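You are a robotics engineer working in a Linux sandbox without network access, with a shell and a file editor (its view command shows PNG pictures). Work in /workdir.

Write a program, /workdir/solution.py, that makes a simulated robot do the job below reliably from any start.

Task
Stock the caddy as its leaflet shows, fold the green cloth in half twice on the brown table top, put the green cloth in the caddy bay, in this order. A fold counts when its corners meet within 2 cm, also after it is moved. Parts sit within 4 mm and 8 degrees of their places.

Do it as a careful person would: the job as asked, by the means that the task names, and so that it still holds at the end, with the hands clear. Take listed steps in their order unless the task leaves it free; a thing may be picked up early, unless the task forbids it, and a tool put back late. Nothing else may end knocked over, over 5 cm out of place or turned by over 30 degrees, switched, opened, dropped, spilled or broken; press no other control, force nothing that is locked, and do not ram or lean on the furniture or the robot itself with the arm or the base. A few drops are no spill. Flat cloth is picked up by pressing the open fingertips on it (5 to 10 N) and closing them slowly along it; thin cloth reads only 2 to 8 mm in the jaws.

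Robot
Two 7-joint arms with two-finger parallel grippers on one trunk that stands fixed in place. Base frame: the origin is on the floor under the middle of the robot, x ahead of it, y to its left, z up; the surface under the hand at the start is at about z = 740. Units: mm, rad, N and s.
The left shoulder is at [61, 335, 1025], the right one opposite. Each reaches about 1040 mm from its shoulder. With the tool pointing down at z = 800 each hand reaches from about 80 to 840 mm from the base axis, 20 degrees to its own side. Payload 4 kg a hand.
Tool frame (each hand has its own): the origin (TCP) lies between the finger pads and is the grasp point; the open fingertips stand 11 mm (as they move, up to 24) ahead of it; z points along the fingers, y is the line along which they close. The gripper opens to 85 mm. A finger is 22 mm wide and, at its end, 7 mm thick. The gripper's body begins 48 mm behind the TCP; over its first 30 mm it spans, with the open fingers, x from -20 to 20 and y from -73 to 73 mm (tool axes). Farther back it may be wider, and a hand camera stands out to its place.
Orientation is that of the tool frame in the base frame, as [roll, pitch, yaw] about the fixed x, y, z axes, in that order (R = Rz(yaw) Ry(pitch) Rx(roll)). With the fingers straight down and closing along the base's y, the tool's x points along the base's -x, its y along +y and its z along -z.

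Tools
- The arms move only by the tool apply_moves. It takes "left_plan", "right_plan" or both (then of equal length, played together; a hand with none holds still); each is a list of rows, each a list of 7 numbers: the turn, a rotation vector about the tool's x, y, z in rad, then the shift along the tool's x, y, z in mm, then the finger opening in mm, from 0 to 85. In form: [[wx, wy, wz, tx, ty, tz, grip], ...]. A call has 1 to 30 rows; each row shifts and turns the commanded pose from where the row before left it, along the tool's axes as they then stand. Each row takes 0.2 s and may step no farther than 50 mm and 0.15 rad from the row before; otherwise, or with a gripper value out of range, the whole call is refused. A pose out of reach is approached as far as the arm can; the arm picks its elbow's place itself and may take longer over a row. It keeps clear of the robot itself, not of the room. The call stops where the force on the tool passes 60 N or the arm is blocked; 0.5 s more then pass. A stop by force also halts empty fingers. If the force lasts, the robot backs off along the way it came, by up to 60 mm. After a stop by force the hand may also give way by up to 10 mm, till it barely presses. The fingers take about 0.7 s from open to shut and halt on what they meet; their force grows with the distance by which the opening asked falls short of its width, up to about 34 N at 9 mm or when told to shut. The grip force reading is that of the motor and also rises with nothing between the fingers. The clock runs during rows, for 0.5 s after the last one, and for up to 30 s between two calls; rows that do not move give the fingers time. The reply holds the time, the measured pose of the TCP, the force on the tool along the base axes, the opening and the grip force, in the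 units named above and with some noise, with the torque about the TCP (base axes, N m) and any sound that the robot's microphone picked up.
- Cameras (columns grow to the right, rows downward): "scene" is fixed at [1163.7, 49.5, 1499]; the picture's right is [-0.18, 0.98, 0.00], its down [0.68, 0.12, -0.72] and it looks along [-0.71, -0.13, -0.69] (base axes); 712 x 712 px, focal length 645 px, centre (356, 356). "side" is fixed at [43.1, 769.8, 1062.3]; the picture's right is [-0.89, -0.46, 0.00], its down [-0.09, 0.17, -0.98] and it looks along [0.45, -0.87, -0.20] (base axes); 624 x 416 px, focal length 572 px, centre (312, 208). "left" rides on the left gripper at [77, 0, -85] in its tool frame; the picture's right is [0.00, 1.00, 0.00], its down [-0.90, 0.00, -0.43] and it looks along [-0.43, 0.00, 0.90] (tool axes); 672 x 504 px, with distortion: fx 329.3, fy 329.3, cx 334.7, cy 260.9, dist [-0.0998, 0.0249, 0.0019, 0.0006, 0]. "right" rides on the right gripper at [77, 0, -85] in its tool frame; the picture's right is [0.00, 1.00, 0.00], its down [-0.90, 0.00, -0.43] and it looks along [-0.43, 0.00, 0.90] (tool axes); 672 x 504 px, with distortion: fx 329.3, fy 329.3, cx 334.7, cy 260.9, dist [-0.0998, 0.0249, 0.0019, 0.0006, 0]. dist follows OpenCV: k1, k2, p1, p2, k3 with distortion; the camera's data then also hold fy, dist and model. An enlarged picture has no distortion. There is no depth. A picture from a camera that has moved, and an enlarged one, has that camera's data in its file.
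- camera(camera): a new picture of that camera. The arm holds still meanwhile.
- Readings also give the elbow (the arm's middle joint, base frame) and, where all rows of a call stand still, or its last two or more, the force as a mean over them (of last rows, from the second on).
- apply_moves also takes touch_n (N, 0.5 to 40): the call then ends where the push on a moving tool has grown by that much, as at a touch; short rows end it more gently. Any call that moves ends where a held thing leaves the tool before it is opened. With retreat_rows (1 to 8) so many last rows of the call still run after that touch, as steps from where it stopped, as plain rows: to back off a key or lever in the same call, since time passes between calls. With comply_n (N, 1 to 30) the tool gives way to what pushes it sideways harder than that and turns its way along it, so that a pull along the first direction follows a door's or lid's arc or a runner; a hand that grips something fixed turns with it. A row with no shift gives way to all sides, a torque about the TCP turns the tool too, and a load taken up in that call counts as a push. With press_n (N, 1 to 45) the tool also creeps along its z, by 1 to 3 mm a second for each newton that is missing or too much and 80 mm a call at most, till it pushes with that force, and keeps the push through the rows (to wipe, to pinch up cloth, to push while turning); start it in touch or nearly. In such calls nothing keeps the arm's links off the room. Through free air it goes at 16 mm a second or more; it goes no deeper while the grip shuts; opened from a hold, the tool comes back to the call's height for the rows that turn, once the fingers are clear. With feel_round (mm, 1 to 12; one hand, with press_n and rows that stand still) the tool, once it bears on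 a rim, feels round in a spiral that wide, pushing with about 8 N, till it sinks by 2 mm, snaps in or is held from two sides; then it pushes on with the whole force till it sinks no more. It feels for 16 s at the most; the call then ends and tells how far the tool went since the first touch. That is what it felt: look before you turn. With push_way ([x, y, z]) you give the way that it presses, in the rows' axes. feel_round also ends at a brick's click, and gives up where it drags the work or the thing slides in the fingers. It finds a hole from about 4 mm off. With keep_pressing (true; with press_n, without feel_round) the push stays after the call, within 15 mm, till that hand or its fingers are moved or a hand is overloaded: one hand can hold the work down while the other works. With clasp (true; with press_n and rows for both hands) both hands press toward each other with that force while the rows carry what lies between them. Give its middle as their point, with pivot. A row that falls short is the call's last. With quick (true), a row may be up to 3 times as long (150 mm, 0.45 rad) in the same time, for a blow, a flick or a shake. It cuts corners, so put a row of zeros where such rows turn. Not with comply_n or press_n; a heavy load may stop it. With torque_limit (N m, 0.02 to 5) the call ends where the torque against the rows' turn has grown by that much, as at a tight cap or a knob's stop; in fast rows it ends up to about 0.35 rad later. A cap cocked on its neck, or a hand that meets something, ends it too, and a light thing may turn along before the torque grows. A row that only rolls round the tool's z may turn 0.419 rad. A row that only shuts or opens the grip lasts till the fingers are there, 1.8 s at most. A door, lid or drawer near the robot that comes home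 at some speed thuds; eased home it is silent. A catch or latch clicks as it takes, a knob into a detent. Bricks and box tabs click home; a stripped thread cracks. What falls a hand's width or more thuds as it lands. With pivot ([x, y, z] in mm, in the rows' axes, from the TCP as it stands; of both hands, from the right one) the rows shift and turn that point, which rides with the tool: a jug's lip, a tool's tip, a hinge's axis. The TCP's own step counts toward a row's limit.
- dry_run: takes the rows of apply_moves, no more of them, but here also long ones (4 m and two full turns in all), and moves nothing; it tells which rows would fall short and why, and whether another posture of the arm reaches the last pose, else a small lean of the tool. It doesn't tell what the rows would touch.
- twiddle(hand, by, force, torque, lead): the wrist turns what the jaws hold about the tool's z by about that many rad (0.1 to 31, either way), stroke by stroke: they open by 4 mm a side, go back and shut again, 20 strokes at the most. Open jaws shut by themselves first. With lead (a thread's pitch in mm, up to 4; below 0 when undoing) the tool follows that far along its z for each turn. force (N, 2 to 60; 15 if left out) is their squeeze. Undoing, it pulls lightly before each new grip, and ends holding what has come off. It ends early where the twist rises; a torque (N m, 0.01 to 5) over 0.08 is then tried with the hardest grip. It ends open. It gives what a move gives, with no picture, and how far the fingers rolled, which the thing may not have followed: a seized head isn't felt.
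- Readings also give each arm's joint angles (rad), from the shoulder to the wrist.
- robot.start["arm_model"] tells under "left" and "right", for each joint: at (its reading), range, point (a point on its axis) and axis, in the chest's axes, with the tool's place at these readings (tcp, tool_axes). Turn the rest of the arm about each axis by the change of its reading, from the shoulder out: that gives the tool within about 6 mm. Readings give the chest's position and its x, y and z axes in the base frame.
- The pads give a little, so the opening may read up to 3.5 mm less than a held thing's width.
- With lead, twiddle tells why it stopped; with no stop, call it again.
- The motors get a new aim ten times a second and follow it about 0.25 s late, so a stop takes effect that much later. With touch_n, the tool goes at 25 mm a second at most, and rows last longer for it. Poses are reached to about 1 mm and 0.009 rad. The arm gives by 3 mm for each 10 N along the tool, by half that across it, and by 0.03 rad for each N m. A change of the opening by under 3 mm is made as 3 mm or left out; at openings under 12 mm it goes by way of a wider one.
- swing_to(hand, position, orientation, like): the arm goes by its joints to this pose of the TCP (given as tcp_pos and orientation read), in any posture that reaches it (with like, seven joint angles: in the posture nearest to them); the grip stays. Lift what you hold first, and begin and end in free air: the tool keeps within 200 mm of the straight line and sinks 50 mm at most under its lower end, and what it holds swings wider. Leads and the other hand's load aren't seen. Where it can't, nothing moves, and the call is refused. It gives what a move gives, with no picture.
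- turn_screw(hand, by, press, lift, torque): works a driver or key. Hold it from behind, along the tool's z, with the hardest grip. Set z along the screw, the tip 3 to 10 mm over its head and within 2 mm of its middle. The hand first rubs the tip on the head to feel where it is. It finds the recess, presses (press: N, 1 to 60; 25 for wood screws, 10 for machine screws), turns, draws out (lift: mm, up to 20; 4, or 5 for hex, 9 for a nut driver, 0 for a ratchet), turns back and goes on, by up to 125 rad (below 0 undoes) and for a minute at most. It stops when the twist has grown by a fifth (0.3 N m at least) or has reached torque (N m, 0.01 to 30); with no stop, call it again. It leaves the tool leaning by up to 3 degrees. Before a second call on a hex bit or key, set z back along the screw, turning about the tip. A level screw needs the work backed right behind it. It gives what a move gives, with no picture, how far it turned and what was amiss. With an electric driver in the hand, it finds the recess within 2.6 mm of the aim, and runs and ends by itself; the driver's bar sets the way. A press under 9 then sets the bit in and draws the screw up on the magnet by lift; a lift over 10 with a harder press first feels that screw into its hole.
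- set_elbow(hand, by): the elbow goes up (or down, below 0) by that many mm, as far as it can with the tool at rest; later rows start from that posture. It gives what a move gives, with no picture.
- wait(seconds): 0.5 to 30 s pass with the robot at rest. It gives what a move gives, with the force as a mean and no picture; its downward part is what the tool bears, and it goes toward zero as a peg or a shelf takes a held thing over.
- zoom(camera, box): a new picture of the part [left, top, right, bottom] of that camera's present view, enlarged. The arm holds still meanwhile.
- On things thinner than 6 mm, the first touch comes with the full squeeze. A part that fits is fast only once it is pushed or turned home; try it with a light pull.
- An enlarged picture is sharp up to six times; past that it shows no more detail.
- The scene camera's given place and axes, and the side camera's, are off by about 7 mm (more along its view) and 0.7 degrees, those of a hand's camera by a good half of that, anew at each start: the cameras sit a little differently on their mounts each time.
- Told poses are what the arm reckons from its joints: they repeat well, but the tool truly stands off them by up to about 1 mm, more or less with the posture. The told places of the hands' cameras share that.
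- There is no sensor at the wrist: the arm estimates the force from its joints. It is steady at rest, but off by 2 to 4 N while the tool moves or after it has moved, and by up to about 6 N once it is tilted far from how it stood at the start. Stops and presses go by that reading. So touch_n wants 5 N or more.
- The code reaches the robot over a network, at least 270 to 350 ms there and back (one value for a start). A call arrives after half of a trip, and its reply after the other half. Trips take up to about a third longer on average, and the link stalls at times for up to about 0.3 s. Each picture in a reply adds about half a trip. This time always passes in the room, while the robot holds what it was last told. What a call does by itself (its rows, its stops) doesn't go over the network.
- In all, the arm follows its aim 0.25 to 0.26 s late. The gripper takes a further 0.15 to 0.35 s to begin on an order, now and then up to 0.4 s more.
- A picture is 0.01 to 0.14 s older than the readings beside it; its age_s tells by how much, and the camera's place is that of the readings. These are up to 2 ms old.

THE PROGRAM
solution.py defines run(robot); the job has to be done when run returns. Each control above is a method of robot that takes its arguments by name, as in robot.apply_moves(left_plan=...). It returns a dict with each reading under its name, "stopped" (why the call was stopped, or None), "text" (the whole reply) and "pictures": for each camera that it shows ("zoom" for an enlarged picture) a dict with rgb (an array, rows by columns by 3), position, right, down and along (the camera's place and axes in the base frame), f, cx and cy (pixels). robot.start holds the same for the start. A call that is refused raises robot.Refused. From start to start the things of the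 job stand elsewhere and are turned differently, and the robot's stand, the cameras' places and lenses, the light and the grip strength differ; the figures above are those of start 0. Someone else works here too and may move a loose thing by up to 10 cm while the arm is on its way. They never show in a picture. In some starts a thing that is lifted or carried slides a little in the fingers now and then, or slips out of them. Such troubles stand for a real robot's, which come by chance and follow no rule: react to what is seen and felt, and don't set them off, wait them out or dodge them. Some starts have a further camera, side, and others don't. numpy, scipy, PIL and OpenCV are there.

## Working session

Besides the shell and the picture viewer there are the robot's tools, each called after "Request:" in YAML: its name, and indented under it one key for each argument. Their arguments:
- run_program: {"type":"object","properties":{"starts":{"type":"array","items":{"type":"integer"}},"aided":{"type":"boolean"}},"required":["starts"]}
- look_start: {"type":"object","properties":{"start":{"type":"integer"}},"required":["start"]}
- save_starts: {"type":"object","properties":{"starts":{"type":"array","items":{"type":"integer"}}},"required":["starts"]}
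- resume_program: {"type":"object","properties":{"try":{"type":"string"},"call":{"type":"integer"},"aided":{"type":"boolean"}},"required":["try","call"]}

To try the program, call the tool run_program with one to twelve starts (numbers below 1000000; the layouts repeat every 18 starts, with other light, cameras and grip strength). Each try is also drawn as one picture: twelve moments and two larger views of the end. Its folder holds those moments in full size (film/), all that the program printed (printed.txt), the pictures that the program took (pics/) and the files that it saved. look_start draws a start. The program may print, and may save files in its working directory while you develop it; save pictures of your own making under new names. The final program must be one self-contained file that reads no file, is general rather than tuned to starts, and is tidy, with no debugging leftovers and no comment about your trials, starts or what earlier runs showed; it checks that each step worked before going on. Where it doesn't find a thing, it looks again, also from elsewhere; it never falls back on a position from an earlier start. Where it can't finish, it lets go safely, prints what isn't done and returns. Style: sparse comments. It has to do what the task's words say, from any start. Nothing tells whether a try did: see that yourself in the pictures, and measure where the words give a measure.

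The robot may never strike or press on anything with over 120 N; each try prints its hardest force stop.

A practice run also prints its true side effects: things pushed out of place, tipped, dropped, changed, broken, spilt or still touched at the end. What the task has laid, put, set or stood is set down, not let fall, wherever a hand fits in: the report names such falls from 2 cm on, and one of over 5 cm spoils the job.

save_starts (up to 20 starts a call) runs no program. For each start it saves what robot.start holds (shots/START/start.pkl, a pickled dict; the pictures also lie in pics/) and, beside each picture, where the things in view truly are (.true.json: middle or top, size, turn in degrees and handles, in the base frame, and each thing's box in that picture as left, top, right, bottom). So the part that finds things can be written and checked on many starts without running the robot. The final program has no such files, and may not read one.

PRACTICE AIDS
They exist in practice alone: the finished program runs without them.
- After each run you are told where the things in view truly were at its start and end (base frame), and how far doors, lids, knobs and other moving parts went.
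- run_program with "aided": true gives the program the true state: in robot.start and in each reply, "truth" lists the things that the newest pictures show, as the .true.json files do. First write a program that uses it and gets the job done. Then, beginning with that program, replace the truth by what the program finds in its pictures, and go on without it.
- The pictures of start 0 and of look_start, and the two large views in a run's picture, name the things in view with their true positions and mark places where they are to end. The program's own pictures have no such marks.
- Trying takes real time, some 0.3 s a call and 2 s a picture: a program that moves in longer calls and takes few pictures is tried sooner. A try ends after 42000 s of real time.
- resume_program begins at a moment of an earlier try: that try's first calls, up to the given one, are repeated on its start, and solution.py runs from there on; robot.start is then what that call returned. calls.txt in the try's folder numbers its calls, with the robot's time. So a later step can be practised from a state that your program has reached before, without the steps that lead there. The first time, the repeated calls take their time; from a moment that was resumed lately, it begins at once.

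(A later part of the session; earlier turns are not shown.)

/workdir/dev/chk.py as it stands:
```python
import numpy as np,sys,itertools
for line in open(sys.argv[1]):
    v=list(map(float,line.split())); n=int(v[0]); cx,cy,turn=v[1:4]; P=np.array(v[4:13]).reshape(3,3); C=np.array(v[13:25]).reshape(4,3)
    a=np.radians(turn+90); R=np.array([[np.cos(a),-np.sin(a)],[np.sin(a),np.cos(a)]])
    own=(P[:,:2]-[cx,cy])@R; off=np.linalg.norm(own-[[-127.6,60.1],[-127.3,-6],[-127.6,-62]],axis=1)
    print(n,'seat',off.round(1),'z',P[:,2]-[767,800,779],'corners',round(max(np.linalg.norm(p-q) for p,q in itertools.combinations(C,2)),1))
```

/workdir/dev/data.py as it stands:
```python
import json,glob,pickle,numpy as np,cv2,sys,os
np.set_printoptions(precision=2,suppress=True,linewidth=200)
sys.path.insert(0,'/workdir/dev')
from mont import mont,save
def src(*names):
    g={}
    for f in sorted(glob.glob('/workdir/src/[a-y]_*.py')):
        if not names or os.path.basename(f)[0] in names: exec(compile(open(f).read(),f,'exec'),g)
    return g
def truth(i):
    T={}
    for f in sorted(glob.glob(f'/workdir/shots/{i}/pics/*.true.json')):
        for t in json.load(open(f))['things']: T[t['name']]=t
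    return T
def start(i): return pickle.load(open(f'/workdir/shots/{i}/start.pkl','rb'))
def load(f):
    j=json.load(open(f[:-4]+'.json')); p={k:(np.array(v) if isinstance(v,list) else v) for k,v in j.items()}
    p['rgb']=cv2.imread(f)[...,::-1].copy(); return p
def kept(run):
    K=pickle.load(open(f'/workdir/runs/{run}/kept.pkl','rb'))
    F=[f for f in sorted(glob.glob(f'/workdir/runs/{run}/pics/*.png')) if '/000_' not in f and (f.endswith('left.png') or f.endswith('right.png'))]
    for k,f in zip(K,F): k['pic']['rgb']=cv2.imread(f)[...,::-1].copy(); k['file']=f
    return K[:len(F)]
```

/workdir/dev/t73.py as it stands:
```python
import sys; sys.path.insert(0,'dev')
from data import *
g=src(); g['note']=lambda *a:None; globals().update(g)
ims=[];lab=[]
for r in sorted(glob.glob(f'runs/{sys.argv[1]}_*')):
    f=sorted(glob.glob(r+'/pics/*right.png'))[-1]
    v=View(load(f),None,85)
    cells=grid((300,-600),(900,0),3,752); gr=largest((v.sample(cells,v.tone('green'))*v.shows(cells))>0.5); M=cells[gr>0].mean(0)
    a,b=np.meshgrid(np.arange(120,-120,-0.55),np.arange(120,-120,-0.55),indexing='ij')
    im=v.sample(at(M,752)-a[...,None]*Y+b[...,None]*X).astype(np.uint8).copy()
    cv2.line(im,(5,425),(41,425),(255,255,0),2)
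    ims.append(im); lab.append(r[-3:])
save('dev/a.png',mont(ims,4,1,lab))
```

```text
truly, at the end (base frame, mm): blue caddy middle [537.0, -224.0, 773.0], turned -89.0 degrees; filler tub middle [408.0, -167.0, 767.0], turned -137.0 degrees; roller sleeve middle [410.0, -233.0, 800.0], turned 28.0 degrees; stain bottle middle [412.0, -289.0, 779.0], turned -103.0 degrees; green cloth middle [588.0, -229.0, 755.0], its own corners [[670.0, -145.0, 747.0], [663.0, -153.0, 753.0], [668.0, -153.0, 747.0], [666.0, -155.0, 748.0]], 25% lying open; brown table top top [680.0, 325.0, 740.0], turned -90.0 degrees; caddy bay top [572.0, -223.0, 746.0], turned -89.0 degrees; white mailer right front ear middle [405.0, 560.0, 741.0], turned to -0.0 degrees (shut 90.0, open 0.0); white mailer right inner wall middle [490.0, 487.0, 741.0], turned to 0.0 degrees (shut 90.0, open 0.0); white mailer right wall top middle [490.0, 519.0, 741.0], turned to 0.0 degrees (shut 90.0, open 0.0); white mailer right outer wall middle [490.0, 552.0, 741.0], turned to -0.0 degrees (shut 90.0, open 0.0); white mailer front wall middle [404.0, 670.0, 741.0], turned to 0.0 degrees (shut 90.0, open 0.0); white mailer right back ear middle [575.0, 560.0, 741.0], turned to 0.0 degrees (shut 90.0, open 0.0); white mailer middle [490.0, 670.0, 741.0], turned -90.0 degrees; white mailer back wall middle [576.0, 670.0, 741.0], turned to -0.0 degrees (shut 90.0, open 0.0); white mailer right lid wing middle [661.0, 571.0, 741.0], turned to 0.0 degrees (shut 90.0, open 0.0)
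truly, parts that move: white mailer right inner wall turns from 90 (shut) to 0 (open) degrees: 0 at the start, 0 to 0 on the way, 0 at the end; white mailer right wall top turns from 90 (shut) to 0 (open) degrees: 0 at the start, 0 to 0 on the way, 0 at the end; white mailer right outer wall turns from 90 (shut) to 0 (open) degrees: -0 at the start, -0 to -0 on the way, -0 at the end; white mailer right front ear turns from 90 (shut) to 0 (open) degrees: -0 at the start, -0 to -0 on the way, -0 at the end; white mailer front wall turns from 90 (shut) to 0 (open) degrees: 0 at the start, 0 to 0 on the way, 0 at the end; white mailer right back ear turns from 90 (shut) to 0 (open) degrees: 0 at the start, 0 to 0 on the way, 0 at the end; white mailer back wall turns from 90 (shut) to 0 (open) degrees: -0 at the start, -0 to -0 on the way, -0 at the end; white mailer right lid wing turns from 90 (shut) to 0 (open) degrees: 0 at the start, 0 to 0 on the way, 0 at the end

start 567: the program ran to its end; ended at 292 s after 132 calls; force stops 0; side effects: none; picture: runs/064_start567/film.png
truly, at the start (base frame, mm): blue caddy middle [604.0, -321.0, 773.0], turned -92.0 degrees; filler tub middle [782.0, -122.0, 761.0], turned 38.0 degrees; roller sleeve middle [479.0, -118.0, 778.0], turned 3.0 degrees; stain bottle middle [594.0, -117.0, 773.0], turned 131.0 degrees; green cloth middle [594.0, 123.0, 741.0], its own corners [[485.0, -100.0, 741.0], [780.0, -24.0, 741.0], [697.0, 331.0, 741.0], [402.0, 255.0, 741.0]], 100% lying open; brown table top top [730.0, 225.0, 740.0], turned -90.0 degrees; caddy bay top [639.0, -322.0, 746.0], turned -92.0 degrees; white mailer right inner wall middle [540.0, 387.0, 741.0], turned to 0.0 degrees (shut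 90.0, open 0.0)
truly, at the end (base frame, mm): blue caddy middle [604.0, -321.0, 773.0], turned -92.0 degrees; filler tub middle [480.0, -257.0, 767.0], turned -9.0 degrees; roller sleeve middle [476.0, -322.0, 800.0], turned -30.0 degrees; stain bottle middle [475.0, -379.0, 779.0], turned -156.0 degrees; green cloth middle [655.0, -333.0, 755.0], its own corners [[739.0, -247.0, 749.0], [729.0, -251.0, 751.0], [735.0, -257.0, 747.0], [730.0, -258.0, 748.0]], 26% lying open; brown table top top [730.0, 225.0, 740.0], turned -90.0 degrees; caddy bay top [639.0, -322.0, 746.0], turned -92.0 degrees; white mailer right front ear middle [455.0, 460.0, 741.0], turned to -0.0 degrees (shut 90.0, open 0.0); white mailer front wall middle [454.0, 570.0, 741.0], turned to 0.0 degrees (shut 90.0, open 0.0); white mailer right outer wall middle [540.0, 452.0, 741.0], turned to -0.0 degrees (shut 90.0, open 0.0); white mailer right wall top middle [540.0, 419.0, 741.0], turned to 0.0 degrees (shut 90.0, open 0.0); white mailer middle [540.0, 570.0, 741.0], turned -90.0 degrees; white mailer right inner wall middle [540.0, 387.0, 741.0], turned to 0.0 degrees (shut 90.0, open 0.0); white mailer left front ear middle [455.0, 680.0, 741.0], turned to -0.0 degrees (shut 90.0, open 0.0); white mailer right back ear middle [624.0, 460.0, 741.0], turned to 0.0 degrees (shut 90.0, open 0.0); white mailer back wall middle [626.0, 570.0, 741.0], turned to -0.0 degrees (shut 90.0, open 0.0)
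truly, parts that move: white mailer right inner wall turns from 90 (shut) to 0 (open) degrees: 0 at the start, 0 to 0 on the way, 0 at the end; white mailer right front ear turns from 90 (shut) to 0 (open) degrees: -0 at the start, -0 to -0 on the way, -0 at the end; white mailer front wall turns from 90 (shut) to 0 (open) degrees: 0 at the start, 0 to 0 on the way, 0 at the end; white mailer right outer wall turns from 90 (shut) to 0 (open) degrees: -0 at the start, -0 to -0 on the way, -0 at the end; white mailer right wall top turns from 90 (shut) to 0 (open) degrees: 0 at the start, 0 to 0 on the way, 0 at the end; white mailer right back ear turns from 90 (shut) to 0 (open) degrees: 0 at the start, 0 to 0 on the way, 0 at the end; white mailer back wall turns from 90 (shut) to 0 (open) degrees: -0 at the start, -0 to -0 on the way, -0 at the end; white mailer left back ear turns from 90 (shut) to 0 (open) degrees: 0 at the start, 0 to 0 on the way, 0 at the end

start 568: the program ran to its end; ended at 296 s after 132 calls; force stops 0; side effects: none; picture: runs/064_start568/film.png
truly, at the start (base frame, mm): blue caddy middle [553.0, -318.0, 773.0], turned -89.0 degrees; filler tub middle [372.0, -129.0, 761.0], turned 5.0 degrees; roller sleeve middle [582.0, -113.0, 778.0], turned -75.0 degrees; stain bottle middle [433.0, -138.0, 773.0], turned -106.0 degrees; green cloth middle [544.0, 156.0, 741.0], its own corners [[371.0, -24.0, 741.0], [676.0, -41.0, 741.0], [705.0, 323.0, 741.0], [400.0, 340.0, 741.0]], 100% lying open; brown table top top [680.0, 225.0, 740.0], turned -90.0 degrees; caddy bay top [588.0, -318.0, 746.0], turned -89.0 degrees
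truly, at the end (base frame, mm): blue caddy middle [553.0, -318.0, 773.0], turned -89.0 degrees; filler tub middle [424.0, -262.0, 767.0], turned -69.0 degrees; roller sleeve middle [425.0, -327.0, 800.0], turned -107.0 degrees; stain bottle middle [425.0, -383.0, 779.0], turned -44.0 degrees; green cloth middle [598.0, -323.0, 756.0], its own corners [[680.0, -237.0, 749.0], [672.0, -245.0, 752.0], [672.0, -244.0, 747.0], [668.0, -245.0, 748.0]], 24% lying open; brown table top top [680.0, 225.0, 740.0], turned -90.0 degrees; caddy bay top [588.0, -317.0, 746.0], turned -89.0 degrees; white mailer right front ear middle [405.0, 460.0, 741.0], turned to -0.0 degrees (shut 90.0, open 0.0); white mailer front wall middle [404.0, 570.0, 741.0], turned to 0.0 degrees (shut 90.0, open 0.0); white mailer right outer wall middle [490.0, 452.0, 741.0], turned to -0.0 degrees (shut 90.0, open 0.0); white mailer right wall top middle [490.0, 419.0, 741.0], turned to 0.0 degrees (shut 90.0, open 0.0); white mailer right inner wall middle [490.0, 387.0, 741.0], turned to 0.0 degrees (shut 90.0, open 0.0)
truly, parts that move: white mailer right front ear turns from 90 (shut) to 0 (open) degrees: -0 at the start, -0 to -0 on the way, -0 at the end; white mailer front wall turns from 90 (shut) to 0 (open) degrees: 0 at the start, 0 to 0 on the way, 0 at the end; white mailer right outer wall turns from 90 (shut) to 0 (open) degrees: -0 at the start, -0 to -0 on the way, -0 at the end; white mailer right wall top turns from 90 (shut) to 0 (open) degrees: 0 at the start, 0 to 0 on the way, 0 at the end; white mailer right inner wall turns from 90 (shut) to 0 (open) degrees: 0 at the start, 0 to 0 on the way, 0 at the end; white mailer right back ear turns from 90 (shut) to 0 (open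) degrees: 0 at the start, 0 to 0 on the way, 0 at the end; white mailer back wall turns from 90 (shut) to 0 (open) degrees: -0 at the start, -0 to -0 on the way, -0 at the end; white mailer right lid wing turns from 90 (shut) to 0 (open) degrees: 0 at the start, 0 to 0 on the way, 0 at the end

start 569: the program ran to its end; ended at 312 s after 140 calls; force stops 0; side effects: none; picture: runs/064_start569/film.png
truly, at the start (base frame, mm): blue caddy middle [550.0, -361.0, 773.0], turned -89.0 degrees; filler tub middle [467.0, -206.0, 761.0], turned -88.0 degrees; roller sleeve middle [606.0, -198.0, 778.0], turned -101.0 degrees; stain bottle middle [399.0, -214.0, 773.0], turned 140.0 degrees; green cloth middle [550.0, 95.0, 741.0], its own corners [[423.0, -119.0, 741.0], [724.0, -67.0, 741.0], [670.0, 294.0, 741.0], [369.0, 242.0, 741.0]], 100% lying open; brown table top top [680.0, 175.0, 740.0], turned -90.0 degrees; caddy bay top [585.0, -360.0, 746.0], turned -89.0 degrees; white mailer right inner wall middle [490.0, 337.0, 741.0], turned to 0.0 degrees (shut 90.0, open 0.0); white mailer right wall top middle [490.0, 369.0, 741.0], turned to 0.0 degrees (shut 90.0, open 0.0)
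truly, at the end (base frame, mm): blue caddy middle [550.0, -361.0, 773.0], turned -89.0 degrees; filler tub middle [421.0, -304.0, 767.0], turned -155.0 degrees; roller sleeve middle [424.0, -371.0, 800.0], turned -114.0 degrees; stain bottle middle [425.0, -427.0, 779.0], turned -174.0 degrees; green cloth middle [591.0, -364.0, 752.0], its own corners [[678.0, -278.0, 747.0], [669.0, -285.0, 752.0], [669.0, -286.0, 747.0], [664.0, -286.0, 748.0]], 27% lying open; brown table top top [680.0, 175.0, 740.0], turned -90.0 degrees; caddy bay top [585.0, -361.0, 746.0], turned -89.0 degrees; white mailer front wall middle [404.0, 520.0, 741.0], turned to 0.0 degrees (shut 90.0, open 0.0); white mailer right front ear middle [405.0, 410.0, 741.0], turned to -0.0 degrees (shut 90.0, open 0.0); white mailer right outer wall middle [490.0, 402.0, 741.0], turned to -0.0 degrees (shut 90.0, open 0.0); white mailer right wall top middle [490.0, 369.0, 741.0], turned to 0.0 degrees (shut 90.0, open 0.0); white mailer right inner wall middle [490.0, 337.0, 741.0], turned to 0.0 degrees (shut 90.0, open 0.0)
truly, parts that move: white mailer right inner wall turns from 90 (shut) to 0 (open) degrees: 0 at the start, 0 to 0 on the way, 0 at the end; white mailer right wall top turns from 90 (shut) to 0 (open) degrees: 0 at the start, 0 to 0 on the way, 0 at the end; white mailer front wall turns from 90 (shut) to 0 (open) degrees: 0 at the start, 0 to 0 on the way, 0 at the end; white mailer right front ear turns from 90 (shut) to 0 (open) degrees: -0 at the start, -0 to -0 on the way, -0 at the end; white mailer right outer wall turns from 90 (shut) to 0 (open) degrees: -0 at the start, -0 to -0 on the way, -0 at the end; white mailer back wall turns from 90 (shut) to 0 (open) degrees: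 -0 at the start, -0 to -0 on the way, -0 at the end; white mailer right back ear turns from 90 (shut) to 0 (open) degrees: 0 at the start, 0 to 0 on the way, 0 at the end; white mailer lid turns from 90 (shut) to 0 (open) degrees: -0 at the start, -0 to -0 on the way, -0 at the end

start 571: the program ran to its end; ended at 292 s after 132 calls; force stops 0; side effects: none; picture: runs/064_start571/film.png
truly, at the start (base frame, mm): blue caddy middle [600.0, -366.0, 773.0], turned -93.0 degrees; filler tub middle [566.0, -213.0, 761.0], turned -97.0 degrees; roller sleeve middle [642.0, -174.0, 778.0], turned 138.0 degrees; stain bottle middle [476.0, -198.0, 773.0], turned 135.0 degrees; green cloth middle [586.0, 109.0, 741.0], its own corners [[454.0, -101.0, 741.0], [756.0, -57.0, 741.0], [711.0, 305.0, 741.0], [409.0, 261.0, 741.0]], 100% lying open; brown table top top [730.0, 175.0, 740.0], turned -90.0 degrees; caddy bay top [635.0, -368.0, 746.0], turned -93.0 degrees; white mailer right inner wall middle [540.0, 337.0, 741.0], turned to 0.0 degrees (shut 90.0, open 0.0); white mailer right wall top middle [540.0, 369.0, 741.0], turned to 0.0 degrees (shut 90.0, open 0.0); white mailer right front ear middle [455.0, 410.0, 741.0], turned to -0.0 degrees (shut 90.0, open 0.0); white mailer right outer wall middle [540.0, 402.0, 741.0], turned to -0.0 degrees (shut 90.0, open 0.0)
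truly, at the end (base frame, mm): blue caddy middle [600.0, -366.0, 773.0], turned -93.0 degrees; filler tub middle [476.0, -300.0, 767.0], turned 163.0 degrees; roller sleeve middle [473.0, -366.0, 800.0], turned 120.0 degrees; stain bottle middle [470.0, -422.0, 779.0], turned -176.0 degrees; green cloth middle [649.0, -376.0, 755.0], its own corners [[735.0, -293.0, 748.0], [729.0, -303.0, 752.0], [728.0, -301.0, 747.0], [723.0, -301.0, 749.0]], 24% lying open; caddy bay top [635.0, -368.0, 746.0], turned -93.0 degrees; white mailer front wall middle [454.0, 520.0, 741.0], turned to 0.0 degrees (shut 90.0, open 0.0); white mailer right front ear middle [455.0, 410.0, 741.0], turned to -0.0 degrees (shut 90.0, open 0.0); white mailer middle [540.0, 520.0, 741.0], turned -90.0 degrees; white mailer left front ear middle [455.0, 630.0, 741.0], turned to -0.0 degrees (shut 90.0, open 0.0); white mailer right outer wall middle [540.0, 402.0, 741.0], turned to -0.0 degrees (shut 90.0, open 0.0); white mailer right wall top middle [540.0, 369.0, 741.0], turned to 0.0 degrees (shut 90.0, open 0.0); white mailer right inner wall middle [540.0, 337.0, 741.0], turned to 0.0 degrees (shut 90.0, open 0.0); white mailer left outer wall middle [540.0, 638.0, 741.0], turned to -0.0 degrees (shut 90.0, open 0.0); white mailer back wall middle [626.0, 520.0, 741.0], turned to -0.0 degrees (shut 90.0, open 0.0); white mailer left wall top middle [540.0, 671.0, 741.0], turned to 0.0 degrees (shut 90.0, open 0.0)
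truly, parts that move: white mailer right inner wall turns from 90 (shut) to 0 (open) degrees: 0 at the start, 0 to 0 on the way, 0 at the end; white mailer right wall top turns from 90 (shut) to 0 (open) degrees: 0 at the start, 0 to 0 on the way, 0 at the end; white mailer right front ear turns from 90 (shut) to 0 (open) degrees: -0 at the start, -0 to -0 on the way, -0 at the end; white mailer right outer wall turns from 90 (shut) to 0 (open) degrees: -0 at the start, -0 to -0 on the way, -0 at the end; white mailer front wall turns from 90 (shut) to 0 (open) degrees: 0 at the start, 0 to 0 on the way, 0 at the end; white mailer left front ear turns from 90 (shut) to 0 (open) degrees: -0 at the start, -0 to -0 on the way, -0 at the end; white mailer left outer wall turns from 90 (shut) to 0 (open) degrees: -0 at the start, -0 to -0 on the way, -0 at the end; white mailer back wall turns from 90 (shut) to 0 (open) degrees: -0 at the start, -0 to -0 on the way, -0 at the end

start 573: the program ran to its end; ended at 304 s after 132 calls; force stops 0; side effects: none; picture: runs/064_start573/film.png
truly, at the start (base frame, mm): blue caddy middle [571.0, -253.0, 773.0], turned 90.0 degrees; filler tub middle [468.0, -81.0, 761.0], turned -104.0 degrees; roller sleeve middle [540.0, -70.0, 778.0], turned 39.0 degrees; stain bottle middle [703.0, -10.0, 774.0], turned -43.0 degrees; green cloth middle [593.0, 180.0, 741.0], its own corners [[430.0, -8.0, 741.0], [734.0, -10.0, 741.0], [745.0, 353.0, 741.0], [442.0, 356.0, 741.0]], 100% lying open; brown table top top [680.0, 275.0, 740.0], turned -90.0 degrees; caddy bay top [536.0, -253.0, 746.0], turned 90.0 degrees
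truly, at the end (base frame, mm): blue caddy middle [571.0, -253.0, 773.0], turned 90.0 degrees; filler tub middle [698.0, -313.0, 767.0], turned 1.0 degrees; roller sleeve middle [699.0, -248.0, 800.0], turned 166.0 degrees; stain bottle middle [699.0, -192.0, 779.0], turned -134.0 degrees; green cloth middle [548.0, -264.0, 754.0], its own corners [[629.0, -176.0, 747.0], [624.0, -184.0, 751.0], [624.0, -187.0, 747.0], [620.0, -189.0, 748.0]], 26% lying open; brown table top top [680.0, 275.0, 740.0], turned -90.0 degrees; caddy bay top [536.0, -253.0, 746.0], turned 90.0 degrees; white mailer right front ear middle [405.0, 510.0, 741.0], turned to -0.0 degrees (shut 90.0, open 0.0); white mailer right wall top middle [490.0, 469.0, 741.0], turned to 0.0 degrees (shut 90.0, open 0.0); white mailer right outer wall middle [490.0, 502.0, 741.0], turned to -0.0 degrees (shut 90.0, open 0.0); white mailer right inner wall middle [490.0, 437.0, 741.0], turned to 0.0 degrees (shut 90.0, open 0.0); white mailer front wall middle [404.0, 620.0, 741.0], turned to 0.0 degrees (shut 90.0, open 0.0); white mailer middle [490.0, 620.0, 741.0], turned -90.0 degrees; white mailer right back ear middle [575.0, 510.0, 741.0], turned to 0.0 degrees (shut 90.0, open 0.0); white mailer back wall middle [576.0, 620.0, 741.0], turned to -0.0 degrees (shut 90.0, open 0.0); white mailer left front ear middle [405.0, 730.0, 741.0], turned to -0.0 degrees (shut 90.0, open 0.0)
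truly, parts that move: white mailer right front ear turns from 90 (shut) to 0 (open) degrees: -0 at the start, -0 to -0 on the way, -0 at the end; white mailer right wall top turns from 90 (shut) to 0 (open) degrees: 0 at the start, 0 to 0 on the way, 0 at the end; white mailer right outer wall turns from 90 (shut) to 0 (open) degrees: -0 at the start, -0 to -0 on the way, -0 at the end; white mailer right inner wall turns from 90 (shut) to 0 (open) degrees: 0 at the start, 0 to 0 on the way, 0 at the end; white mailer front wall turns from 90 (shut) to 0 (open) degrees: 0 at the start, 0 to 0 on the way, 0 at the end; white mailer right back ear turns from 90 (shut) to 0 (open) degrees: 0 at the start, 0 to 0 on the way, 0 at the end; white mailer back wall turns from 90 (shut) to 0 (open) degrees: -0 at the start, -0 to -0 on the way, -0 at the end; white mailer left front ear turns from 90 (shut) to 0 (open) degrees: -0 at the start, -0 to -0 on the way, -0 at the end
```

```bash
cd /workdir && cat > dev/r064.txt <<'EOF'
576 570 -308 -90 442 -249 767 443 -316 800 444 -372 779 700 -229 749 691 -236 752 693 -236 747 688 -236 748
580 513 -364 -91 387 -301 767 385 -368 800 384 -424 779 644 -287 747 634 -293 751 635 -294 747 629 -294 748
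581 610 -221 -94 487 -152 767 481 -219 800 479 -276 779 745 -153 749 736 -158 753 742 -160 747 737 -159 748
570 587 -319 -94 463 -251 767 459 -317 800 456 -372 779 723 -250 750 713 -253 752 719 -255 747 715 -255 749
574 568 -298 -94 445 -230 767 441 -296 800 437 -353 779 706 -229 750 696 -234 752 703 -239 747 697 -239 748
575 545 -368 -89 417 -310 767 418 -376 800 418 -432 779 678 -291 750 668 -295 752 673 -294 747 667 -293 748
565 537 -224 -89 408 -167 767 410 -233 800 412 -289 779 670 -145 747 663 -153 753 668 -153 747 666 -155 748
567 604 -321 -92 480 -257 767 476 -322 800 475 -379 779 739 -247 749 729 -251 751 735 -257 747 730 -258 748
568 553 -318 -89 424 -262 767 425 -327 800 425 -383 779 680 -237 749 672 -245 752 672 -244 747 668 -245 748
569 550 -361 -89 421 -304 767 424 -371 800 425 -427 779 678 -278 747 669 -285 752 669 -286 747 664 -286 748
571 600 -366 -93 476 -300 767 473 -366 800 470 -422 779 735 -293 748 729 -303 752 728 -301 747 723 -301 749
573 571 -253 90 698 -313 767 699 -248 800 699 -192 779 629 -176 747 624 -184 751 624 -187 747 620 -189 748
EOF
python3 dev/chk.py dev/r064.txt; python3 dev/t111.py 064; for r in runs/064_*; do echo "${r: -3}: $(cat $r/printed.txt | tr '\n' ' ' | cut -c1-200)"; done; python3 dev/t73.py 064
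```

```text
576 seat [1.2 2.  2.6] z [0. 0. 0.] corners 13.9
580 seat [0.9 0.7 0.4] z [0. 0. 0.] corners 16.6
581 seat [0.2 1.8 2.1] z [0. 0. 0.] corners 11.0
570 seat [1.2 1.1 0.6] z [0. 0. 0.] corners 10.6
574 seat [0.9 1.  2.1] z [0. 0. 0.] corners 13.6
575 seat [0.6 0.3 0.5] z [0. 0. 0.] corners 11.4
565 seat [0.9 0.8 1.7] z [0. 0. 0.] corners 12.2
567 seat [1.5 0.8 0.8] z [0. 0. 0.] corners 14.2
568 seat [1.9 1.1 1.7] z [0. 0. 0.] corners 14.5
569 seat [0.9 2.1 2.3] z [0. 0. 0.] corners 16.2
571 seat [0.7 0.8 1. ] z [0. 0. 0.] corners 14.5
573 seat [0.6 1.2 1.1] z [0. 0. 0.] corners 15.8
064 565  7  38.2  12.2  -5.0   0.2  -9.4   5.3  -0.7  -5.0  -7.0   8.0   1.7  -2.2
064 567  9  13.5  14.2  -8.2   2.7  -9.7  10.4  -6.8  -5.1  -2.6  10.5   0.3  -5.1
064 568 10  11.0  14.5  -2.7   6.4  -6.4  12.9   1.0  -0.1  -6.9   9.0   0.5  -4.1
064 569 11  10.2  16.2  -3.5   7.6  -6.0  15.0  -1.0   0.1  -5.7   9.9  -0.7  -5.0
064 570 12  16.2  10.6  -3.4   1.3  -4.4   8.4  -2.5  -5.8  -2.2  10.2  -0.3  -4.0
064 571 13  13.0  14.5  -2.3   6.8  -6.6  12.8   2.1   0.8  -9.3   7.1  -0.6  -5.0
064 573 15   6.8  15.8  -7.1   5.8 -11.3  11.1  -3.0   0.5  -7.0   6.3   1.3  -4.3
064 574 16  16.8  13.6  -7.5   1.2  -9.8   9.2  -5.2  -6.9  -4.8  10.1  -0.1  -6.0
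064 575 17  20.2  11.4  -0.3   3.0  -1.3  11.1   0.7  -5.1  -3.4  10.2  -1.4  -5.9
064 576  0  17.5  13.9  -2.4   5.6  -4.3  13.2  -0.4  -2.0  -5.0  10.3  -1.0  -4.9
064 580  4   8.0  16.6  -2.9   7.5  -4.7  15.9  -1.1  -0.8  -4.5  10.8  -0.9  -5.9
064 581  5  15.2  11.0  -3.8   1.5  -4.8   8.8  -2.8  -5.7  -3.7   9.6  -1.7  -4.8
           crease own   u     s  | inner     | outer     | c0-c1     | c3-c2
            15.6  13.7  -4.1   4.1  -6.6  11.2  -1.6  -2.9  -5.2   9.3  -0.2  -4.8
             7.8   1.9   2.3   2.6   2.8   2.9   2.4   2.8   2.0   1.4   1.0   1.0
565: 
567: 
568: 
569: 
570: 
571: 
573: 
574: 
575: 
576: 
580: 
581: 
```

View /workdir/dev/a.png

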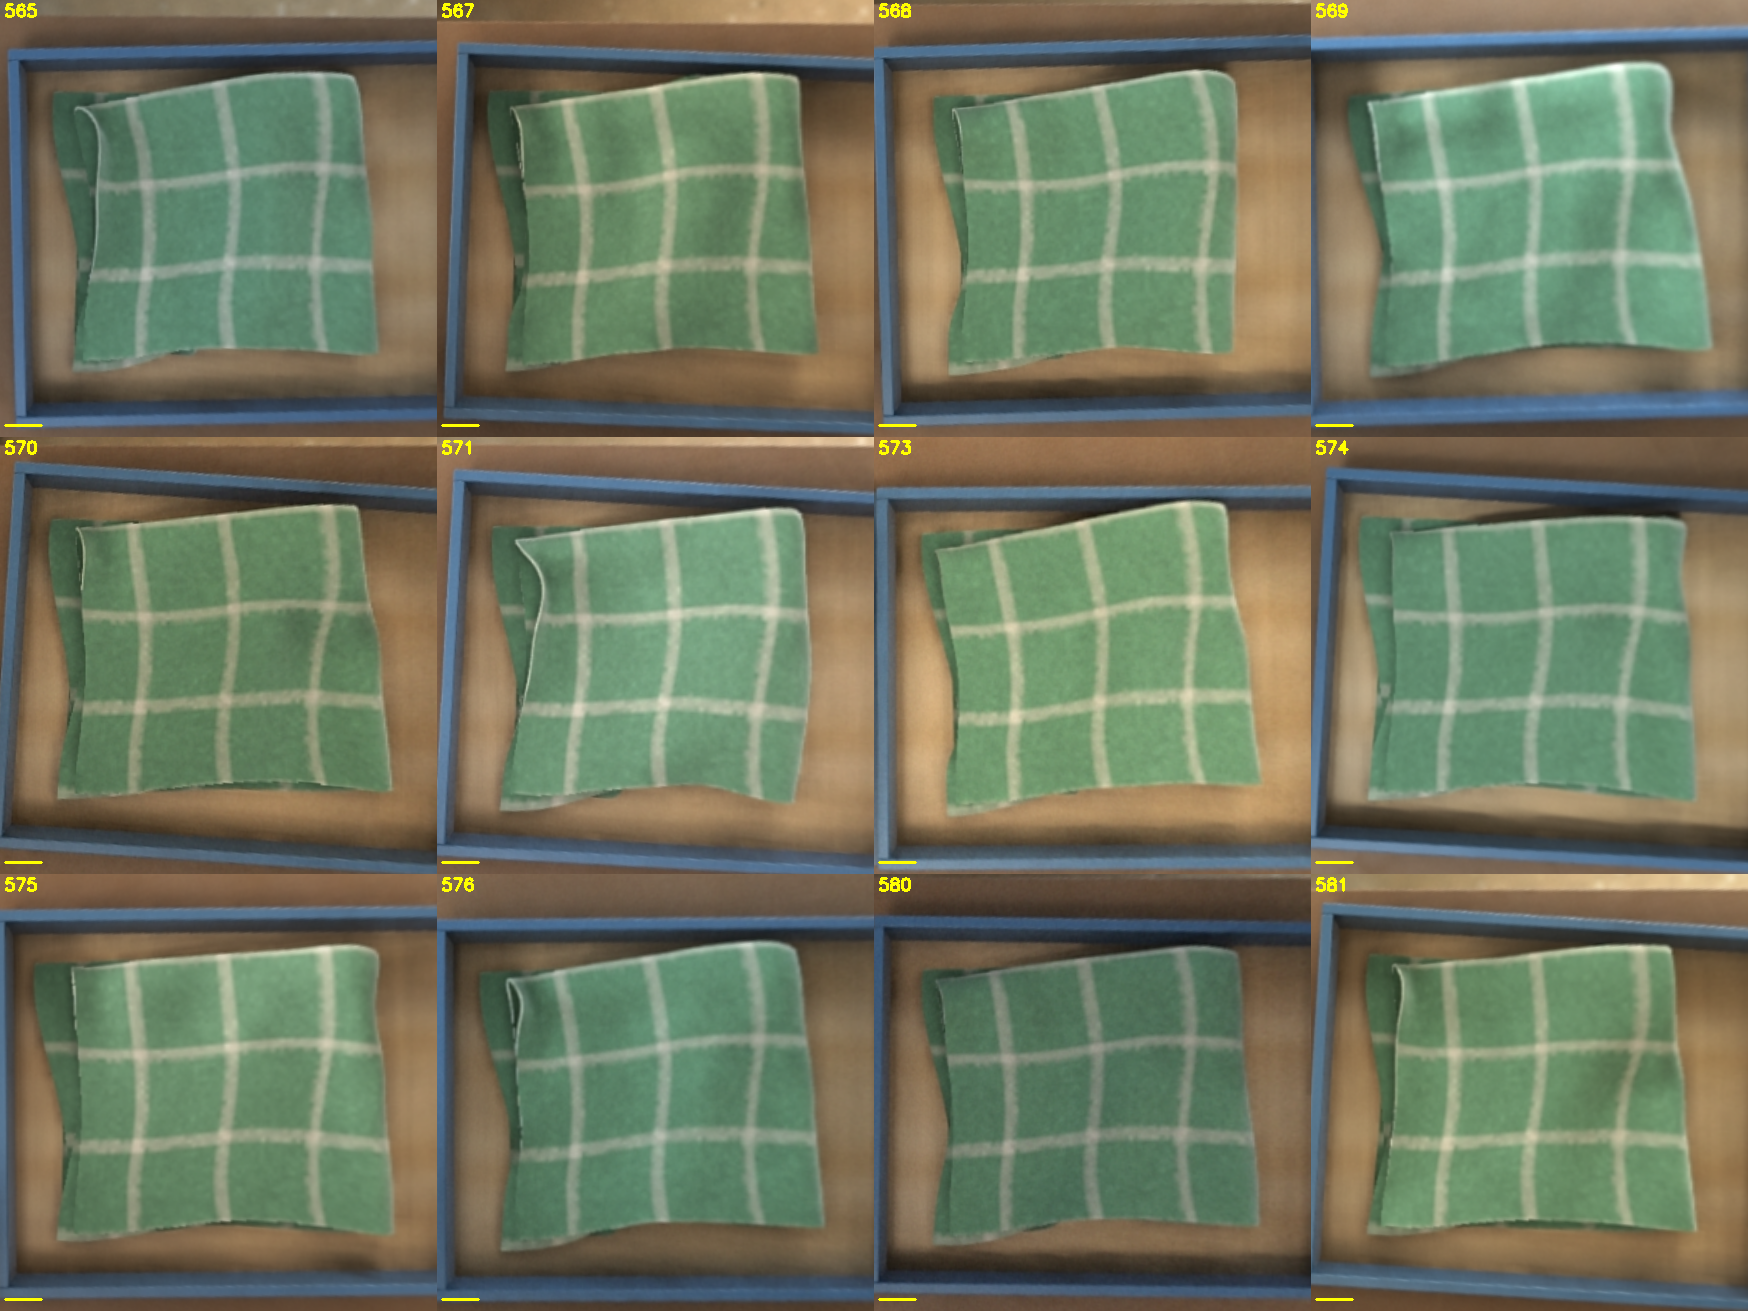

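```bash
cd /workdir && for s in 576 570 569 565 580 574; do echo "== $s"; diff <(awk '{print $2,$3}' runs/064_start581/calls.txt | sed 's/[0-9.]*//g') <(awk '{print $2,$3}' runs/064_start$s/calls.txt | sed 's/[0-9.]*//g') | grep -E '^[0-9]' | tr '\n' ' '; echo; done; head -12 runs/064_start570/calls.txt | cut -c1-200; for s in 581 576 570 569 565; do echo -n "$s: "; ls runs/064_start$s/pics/*.png | sed 's/.*\///; s/.png//' | tr '\n' ' '; echo; done; grep -l -i -E 'thud|leaves|left the' runs/064_*/calls.txt
```

```text
== 576
132a133,136 
== 570
132a133,143 
== 569
132a133,140 
== 565
132a133,134 
== 580
132a133 
== 574
132a133 
1 11.6 s swing_to
2 16.9 s swing_to
3 18.6 s apply_moves
4 18.9 s camera
5 22.7 s apply_moves
6 23.1 s camera
7 26.8 s apply_moves
8 27.1 s camera
9 33.7 s apply_moves
10 34.0 s camera
11 35.5 s apply_moves
12 35.8 s camera
581: 000_left 000_right 000_scene 000_side 006_right 008_right 011_right 014_right 016_right 021_right 024_right 030_right 032_right 035_right 040_right 043_right 049_right 052_right 054_right 059_right 062_right 068_right 070_scene 071_side 073_left 076_left 079_left 083_left 084_right 100_left 102_left 106_right 117_left 130_left 132_left 141_left 145_right 154_right 161_right 
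576: 000_left 000_right 000_scene 000_side 006_right 008_right 011_right 015_right 017_right 022_right 027_right 033_right 036_right 038_right 043_right 046_right 052_right 055_right 057_right 062_right 065_right 067_right 073_right 076_scene 077_side 079_left 082_left 084_left 088_left 089_right 106_left 108_left 112_right 122_left 135_left 137_left 146_left 150_right 159_right 166_right 
570: 000_left 000_right 000_scene 000_side 006_right 009_right 011_right 014_right 016_right 020_right 022_right 025_right 028_right 030_right 035_right 038_right 044_right 046_right 049_right 054_right 056_right 063_right 065_right 068_right 073_right 075_right 081_right 084_scene 085_side 087_left 090_left 092_left 096_left 097_right 114_left 116_left 120_right 130_left 143_left 145_left 154_left 158_right 167_right 174_right 
569: 000_left 000_right 000_scene 000_side 006_right 008_right 011_right 014_right 016_right 021_right 024_right 030_right 032_right 035_right 040_right 042_right 049_right 051_right 054_right 059_right 062_right 068_right 071_scene 072_side 074_left 077_left 080_left 084_left 085_right 101_left 103_left 107_right 118_left 131_left 133_left 142_left 151_left 155_right 164_right 171_right 
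565: 000_left 000_right 000_scene 000_side 006_right 009_right 011_right 014_right 016_right 021_right 024_right 030_right 033_right 035_right 040_right 043_right 049_right 052_right 054_right 059_right 062_right 064_right 070_right 073_scene 074_side 076_left 079_left 082_left 086_left 087_right 103_left 105_left 109_right 120_left 133_left 135_left 144_left 147_right 157_right 164_right 
```

Request:
run_program:
  starts: [631,578,579,582,584,608,598,599,587,588,607,585]

```text
start 631: the program ran to its end; ended at 421 s after 187 calls; force stops 0; side effects: none; picture: runs/065_start631/film.png
truly, at the start (base frame, mm): blue caddy middle [617.0, -213.0, 773.0], turned -86.0 degrees; filler tub middle [536.0, -36.0, 761.0], turned -29.0 degrees; roller sleeve middle [692.0, -16.0, 778.0], turned 94.0 degrees; stain bottle middle [608.0, -17.0, 773.0], turned 150.0 degrees; green cloth middle [673.0, 227.0, 742.0], its own corners [[555.0, 15.0, 741.0], [810.0, 69.0, 741.0], [796.0, 418.0, 742.0], [495.0, 375.0, 741.0]], 99% lying open; brown table top top [780.0, 325.0, 740.0], turned -90.0 degrees; caddy bay top [652.0, -211.0, 746.0], turned -86.0 degrees; white mailer right inner wall middle [590.0, 487.0, 741.0], turned to 0.0 degrees (shut 90.0, open 0.0); white mailer right wall top middle [590.0, 519.0, 741.0], turned to 0.0 degrees (shut 90.0, open 0.0)
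truly, at the end (base frame, mm): blue caddy middle [617.0, -213.0, 773.0], turned -86.0 degrees; filler tub middle [486.0, -162.0, 767.0], turned -162.0 degrees; roller sleeve middle [491.0, -228.0, 800.0], turned 68.0 degrees; stain bottle middle [494.0, -285.0, 779.0], turned -179.0 degrees; green cloth middle [665.0, -219.0, 752.0], its own corners [[744.0, -131.0, 750.0], [737.0, -135.0, 752.0], [741.0, -136.0, 747.0], [737.0, -137.0, 748.0]], 27% lying open; brown table top top [780.0, 325.0, 740.0], turned -90.0 degrees; caddy bay top [652.0, -211.0, 746.0], turned -86.0 degrees; white mailer right front ear middle [505.0, 560.0, 741.0], turned to -0.0 degrees (shut 90.0, open 0.0); white mailer right inner wall middle [590.0, 487.0, 741.0], turned to 0.0 degrees (shut 90.0, open 0.0); white mailer right wall top middle [590.0, 519.0, 741.0], turned to 0.0 degrees (shut 90.0, open 0.0); white mailer right outer wall middle [590.0, 552.0, 741.0], turned to -0.0 degrees (shut 90.0, open 0.0); white mailer front wall middle [504.0, 670.0, 741.0], turned to 0.0 degrees (shut 90.0, open 0.0); white mailer middle [590.0, 670.0, 741.0], turned -90.0 degrees; white mailer right back ear middle [674.0, 560.0, 741.0], turned to 0.0 degrees (shut 90.0, open 0.0); white mailer left front ear middle [505.0, 780.0, 741.0], turned to -0.0 degrees (shut 90.0, open 0.0); white mailer back wall middle [676.0, 670.0, 741.0], turned to -0.0 degrees (shut 90.0, open 0.0)
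truly, parts that move: white mailer right inner wall turns from 90 (shut) to 0 (open) degrees: 0 at the start, 0 to 0 on the way, 0 at the end; white mailer right wall top turns from 90 (shut) to 0 (open) degrees: 0 at the start, 0 to 0 on the way, 0 at the end; white mailer right front ear turns from 90 (shut) to 0 (open) degrees: -0 at the start, -0 to -0 on the way, -0 at the end; white mailer right outer wall turns from 90 (shut) to 0 (open) degrees: -0 at the start, -0 to -0 on the way, -0 at the end; white mailer front wall turns from 90 (shut) to 0 (open) degrees: 0 at the start, 0 to 0 on the way, 0 at the end; white mailer right back ear turns from 90 (shut) to 0 (open) degrees: 0 at the start, 0 to 0 on the way, 0 at the end; white mailer left front ear turns from 90 (shut) to 0 (open) degrees: -0 at the start, -0 to -0 on the way, -0 at the end; white mailer back wall turns from 90 (shut) to 0 (open) degrees: -0 at the start, -0 to -0 on the way, -0 at the end

start 578: the program ran to its end; ended at 300 s after 133 calls; force stops 0; side effects: none; picture: runs/065_start578/film.png
truly, at the start (base frame, mm): blue caddy middle [559.0, -338.0, 773.0], turned 87.0 degrees; filler tub middle [486.0, -115.0, 761.0], turned -24.0 degrees; roller sleeve middle [725.0, -142.0, 778.0], turned 81.0 degrees; stain bottle middle [561.0, -146.0, 773.0], turned -150.0 degrees; green cloth middle [531.0, 128.0, 741.0], its own corners [[332.0, -22.0, 741.0], [630.0, -87.0, 741.0], [716.0, 267.0, 741.0], [418.0, 332.0, 741.0]], 100% lying open; brown table top top [680.0, 225.0, 740.0], turned -90.0 degrees; caddy bay top [524.0, -336.0, 746.0], turned 87.0 degrees
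truly, at the end (base frame, mm): blue caddy middle [559.0, -338.0, 773.0], turned 86.0 degrees; filler tub middle [682.0, -406.0, 767.0], turned 93.0 degrees; roller sleeve middle [686.0, -340.0, 800.0], turned 138.0 degrees; stain bottle middle [689.0, -284.0, 779.0], turned 101.0 degrees; green cloth middle [535.0, -341.0, 752.0], its own corners [[623.0, -260.0, 748.0], [616.0, -266.0, 752.0], [619.0, -268.0, 747.0], [612.0, -267.0, 748.0]], 27% lying open; brown table top top [680.0, 225.0, 740.0], turned -90.0 degrees; caddy bay top [524.0, -336.0, 746.0], turned 86.0 degrees; white mailer right front ear middle [405.0, 460.0, 741.0], turned to -0.0 degrees (shut 90.0, open 0.0); white mailer front wall middle [404.0, 570.0, 741.0], turned to 0.0 degrees (shut 90.0, open 0.0); white mailer right outer wall middle [490.0, 452.0, 741.0], turned to -0.0 degrees (shut 90.0, open 0.0); white mailer right wall top middle [490.0, 419.0, 741.0], turned to 0.0 degrees (shut 90.0, open 0.0); white mailer middle [490.0, 570.0, 741.0], turned -90.0 degrees; white mailer right inner wall middle [490.0, 387.0, 741.0], turned to 0.0 degrees (shut 90.0, open 0.0); white mailer right back ear middle [575.0, 460.0, 741.0], turned to 0.0 degrees (shut 90.0, open 0.0); white mailer left front ear middle [405.0, 680.0, 741.0], turned to -0.0 degrees (shut 90.0, open 0.0); white mailer back wall middle [576.0, 570.0, 741.0], turned to -0.0 degrees (shut 90.0, open 0.0)
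truly, parts that move: white mailer right front ear turns from 90 (shut) to 0 (open) degrees: -0 at the start, -0 to -0 on the way, -0 at the end; white mailer front wall turns from 90 (shut) to 0 (open) degrees: 0 at the start, 0 to 0 on the way, 0 at the end; white mailer right outer wall turns from 90 (shut) to 0 (open) degrees: -0 at the start, -0 to -0 on the way, -0 at the end; white mailer right wall top turns from 90 (shut) to 0 (open) degrees: 0 at the start, 0 to 0 on the way, 0 at the end; white mailer right inner wall turns from 90 (shut) to 0 (open) degrees: 0 at the start, 0 to 0 on the way, 0 at the end; white mailer right back ear turns from 90 (shut) to 0 (open) degrees: 0 at the start, 0 to 0 on the way, 0 at the end; white mailer left front ear turns from 90 (shut) to 0 (open) degrees: -0 at the start, -0 to -0 on the way, -0 at the end; white mailer back wall turns from 90 (shut) to 0 (open) degrees: -0 at the start, -0 to -0 on the way, -0 at the end

start 579: the program ran to its end; ended at 311 s after 132 calls; force stops 0; side effects: none; picture: runs/065_start579/film.png
truly, at the start (base frame, mm): blue caddy middle [586.0, -272.0, 773.0], turned 98.0 degrees; filler tub middle [480.0, -79.0, 761.0], turned -69.0 degrees; roller sleeve middle [788.0, -63.0, 778.0], turned -115.0 degrees; stain bottle middle [580.0, -102.0, 773.0], turned 115.0 degrees; green cloth middle [553.0, 152.0, 741.0], its own corners [[400.0, -44.0, 741.0], [705.0, -30.0, 741.0], [697.0, 334.0, 741.0], [393.0, 321.0, 741.0]], 100% lying open; brown table top top [730.0, 275.0, 740.0], turned -90.0 degrees; caddy bay top [551.0, -276.0, 746.0], turned 98.0 degrees
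truly, at the end (base frame, mm): blue caddy middle [585.0, -272.0, 773.0], turned 98.0 degrees; filler tub middle [720.0, -313.0, 767.0], turned 43.0 degrees; roller sleeve middle [710.0, -247.0, 800.0], turned 164.0 degrees; stain bottle middle [703.0, -192.0, 779.0], turned 2.0 degrees; green cloth middle [560.0, -277.0, 753.0], its own corners [[639.0, -186.0, 748.0], [628.0, -192.0, 753.0], [629.0, -190.0, 747.0], [625.0, -190.0, 748.0]], 26% lying open; brown table top top [730.0, 275.0, 740.0], turned -90.0 degrees; caddy bay top [551.0, -276.0, 746.0], turned 98.0 degrees; white mailer right front ear middle [455.0, 510.0, 741.0], turned to -0.0 degrees (shut 90.0, open 0.0); white mailer front wall middle [454.0, 620.0, 741.0], turned to 0.0 degrees (shut 90.0, open 0.0); white mailer right wall top middle [540.0, 469.0, 741.0], turned to 0.0 degrees (shut 90.0, open 0.0); white mailer right outer wall middle [540.0, 502.0, 741.0], turned to -0.0 degrees (shut 90.0, open 0.0); white mailer right inner wall middle [540.0, 437.0, 741.0], turned to 0.0 degrees (shut 90.0, open 0.0); white mailer middle [540.0, 620.0, 741.0], turned -90.0 degrees; white mailer right back ear middle [624.0, 510.0, 741.0], turned to 0.0 degrees (shut 90.0, open 0.0); white mailer left front ear middle [455.0, 730.0, 741.0], turned to -0.0 degrees (shut 90.0, open 0.0); white mailer back wall middle [626.0, 620.0, 741.0], turned to -0.0 degrees (shut 90.0, open 0.0)
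truly, parts that move: white mailer right front ear turns from 90 (shut) to 0 (open) degrees: -0 at the start, -0 to -0 on the way, -0 at the end; white mailer front wall turns from 90 (shut) to 0 (open) degrees: 0 at the start, 0 to 0 on the way, 0 at the end; white mailer right wall top turns from 90 (shut) to 0 (open) degrees: 0 at the start, 0 to 0 on the way, 0 at the end; white mailer right outer wall turns from 90 (shut) to 0 (open) degrees: -0 at the start, -0 to -0 on the way, -0 at the end; white mailer right inner wall turns from 90 (shut) to 0 (open) degrees: 0 at the start, 0 to 0 on the way, 0 at the end; white mailer right back ear turns from 90 (shut) to 0 (open) degrees: 0 at the start, 0 to 0 on the way, 0 at the end; white mailer left front ear turns from 90 (shut) to 0 (open) degrees: -0 at the start, -0 to -0 on the way, -0 at the end; white mailer back wall turns from 90 (shut) to 0 (open) degrees: -0 at the start, -0 to -0 on the way, -0 at the end

start 582: the program ran to its end; ended at 297 s after 132 calls; force stops 0; side effects: none; picture: runs/065_start582/film.png
truly, at the start (base frame, mm): blue caddy middle [521.0, -358.0, 773.0], turned -84.0 degrees; filler tub middle [379.0, -185.0, 761.0], turned -3.0 degrees; roller sleeve middle [668.0, -193.0, 778.0], turned 33.0 degrees; stain bottle middle [540.0, -196.0, 773.0], turned -97.0 degrees; green cloth middle [527.0, 93.0, 741.0], its own corners [[371.0, -101.0, 741.0], [676.0, -91.0, 741.0], [672.0, 273.0, 741.0], [368.0, 263.0, 741.0]], 100% lying open; brown table top top [680.0, 175.0, 740.0], turned -90.0 degrees; caddy bay top [556.0, -354.0, 746.0], turned -84.0 degrees; white mailer right inner wall middle [490.0, 337.0, 741.0], turned to 0.0 degrees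 (shut 90.0, open 0.0); leaflet middle [855.0, -109.0, 873.0], turned -98.0 degrees; white mailer right wall top middle [490.0, 369.0, 741.0], turned to 0.0 degrees (shut 90.0, open 0.0)
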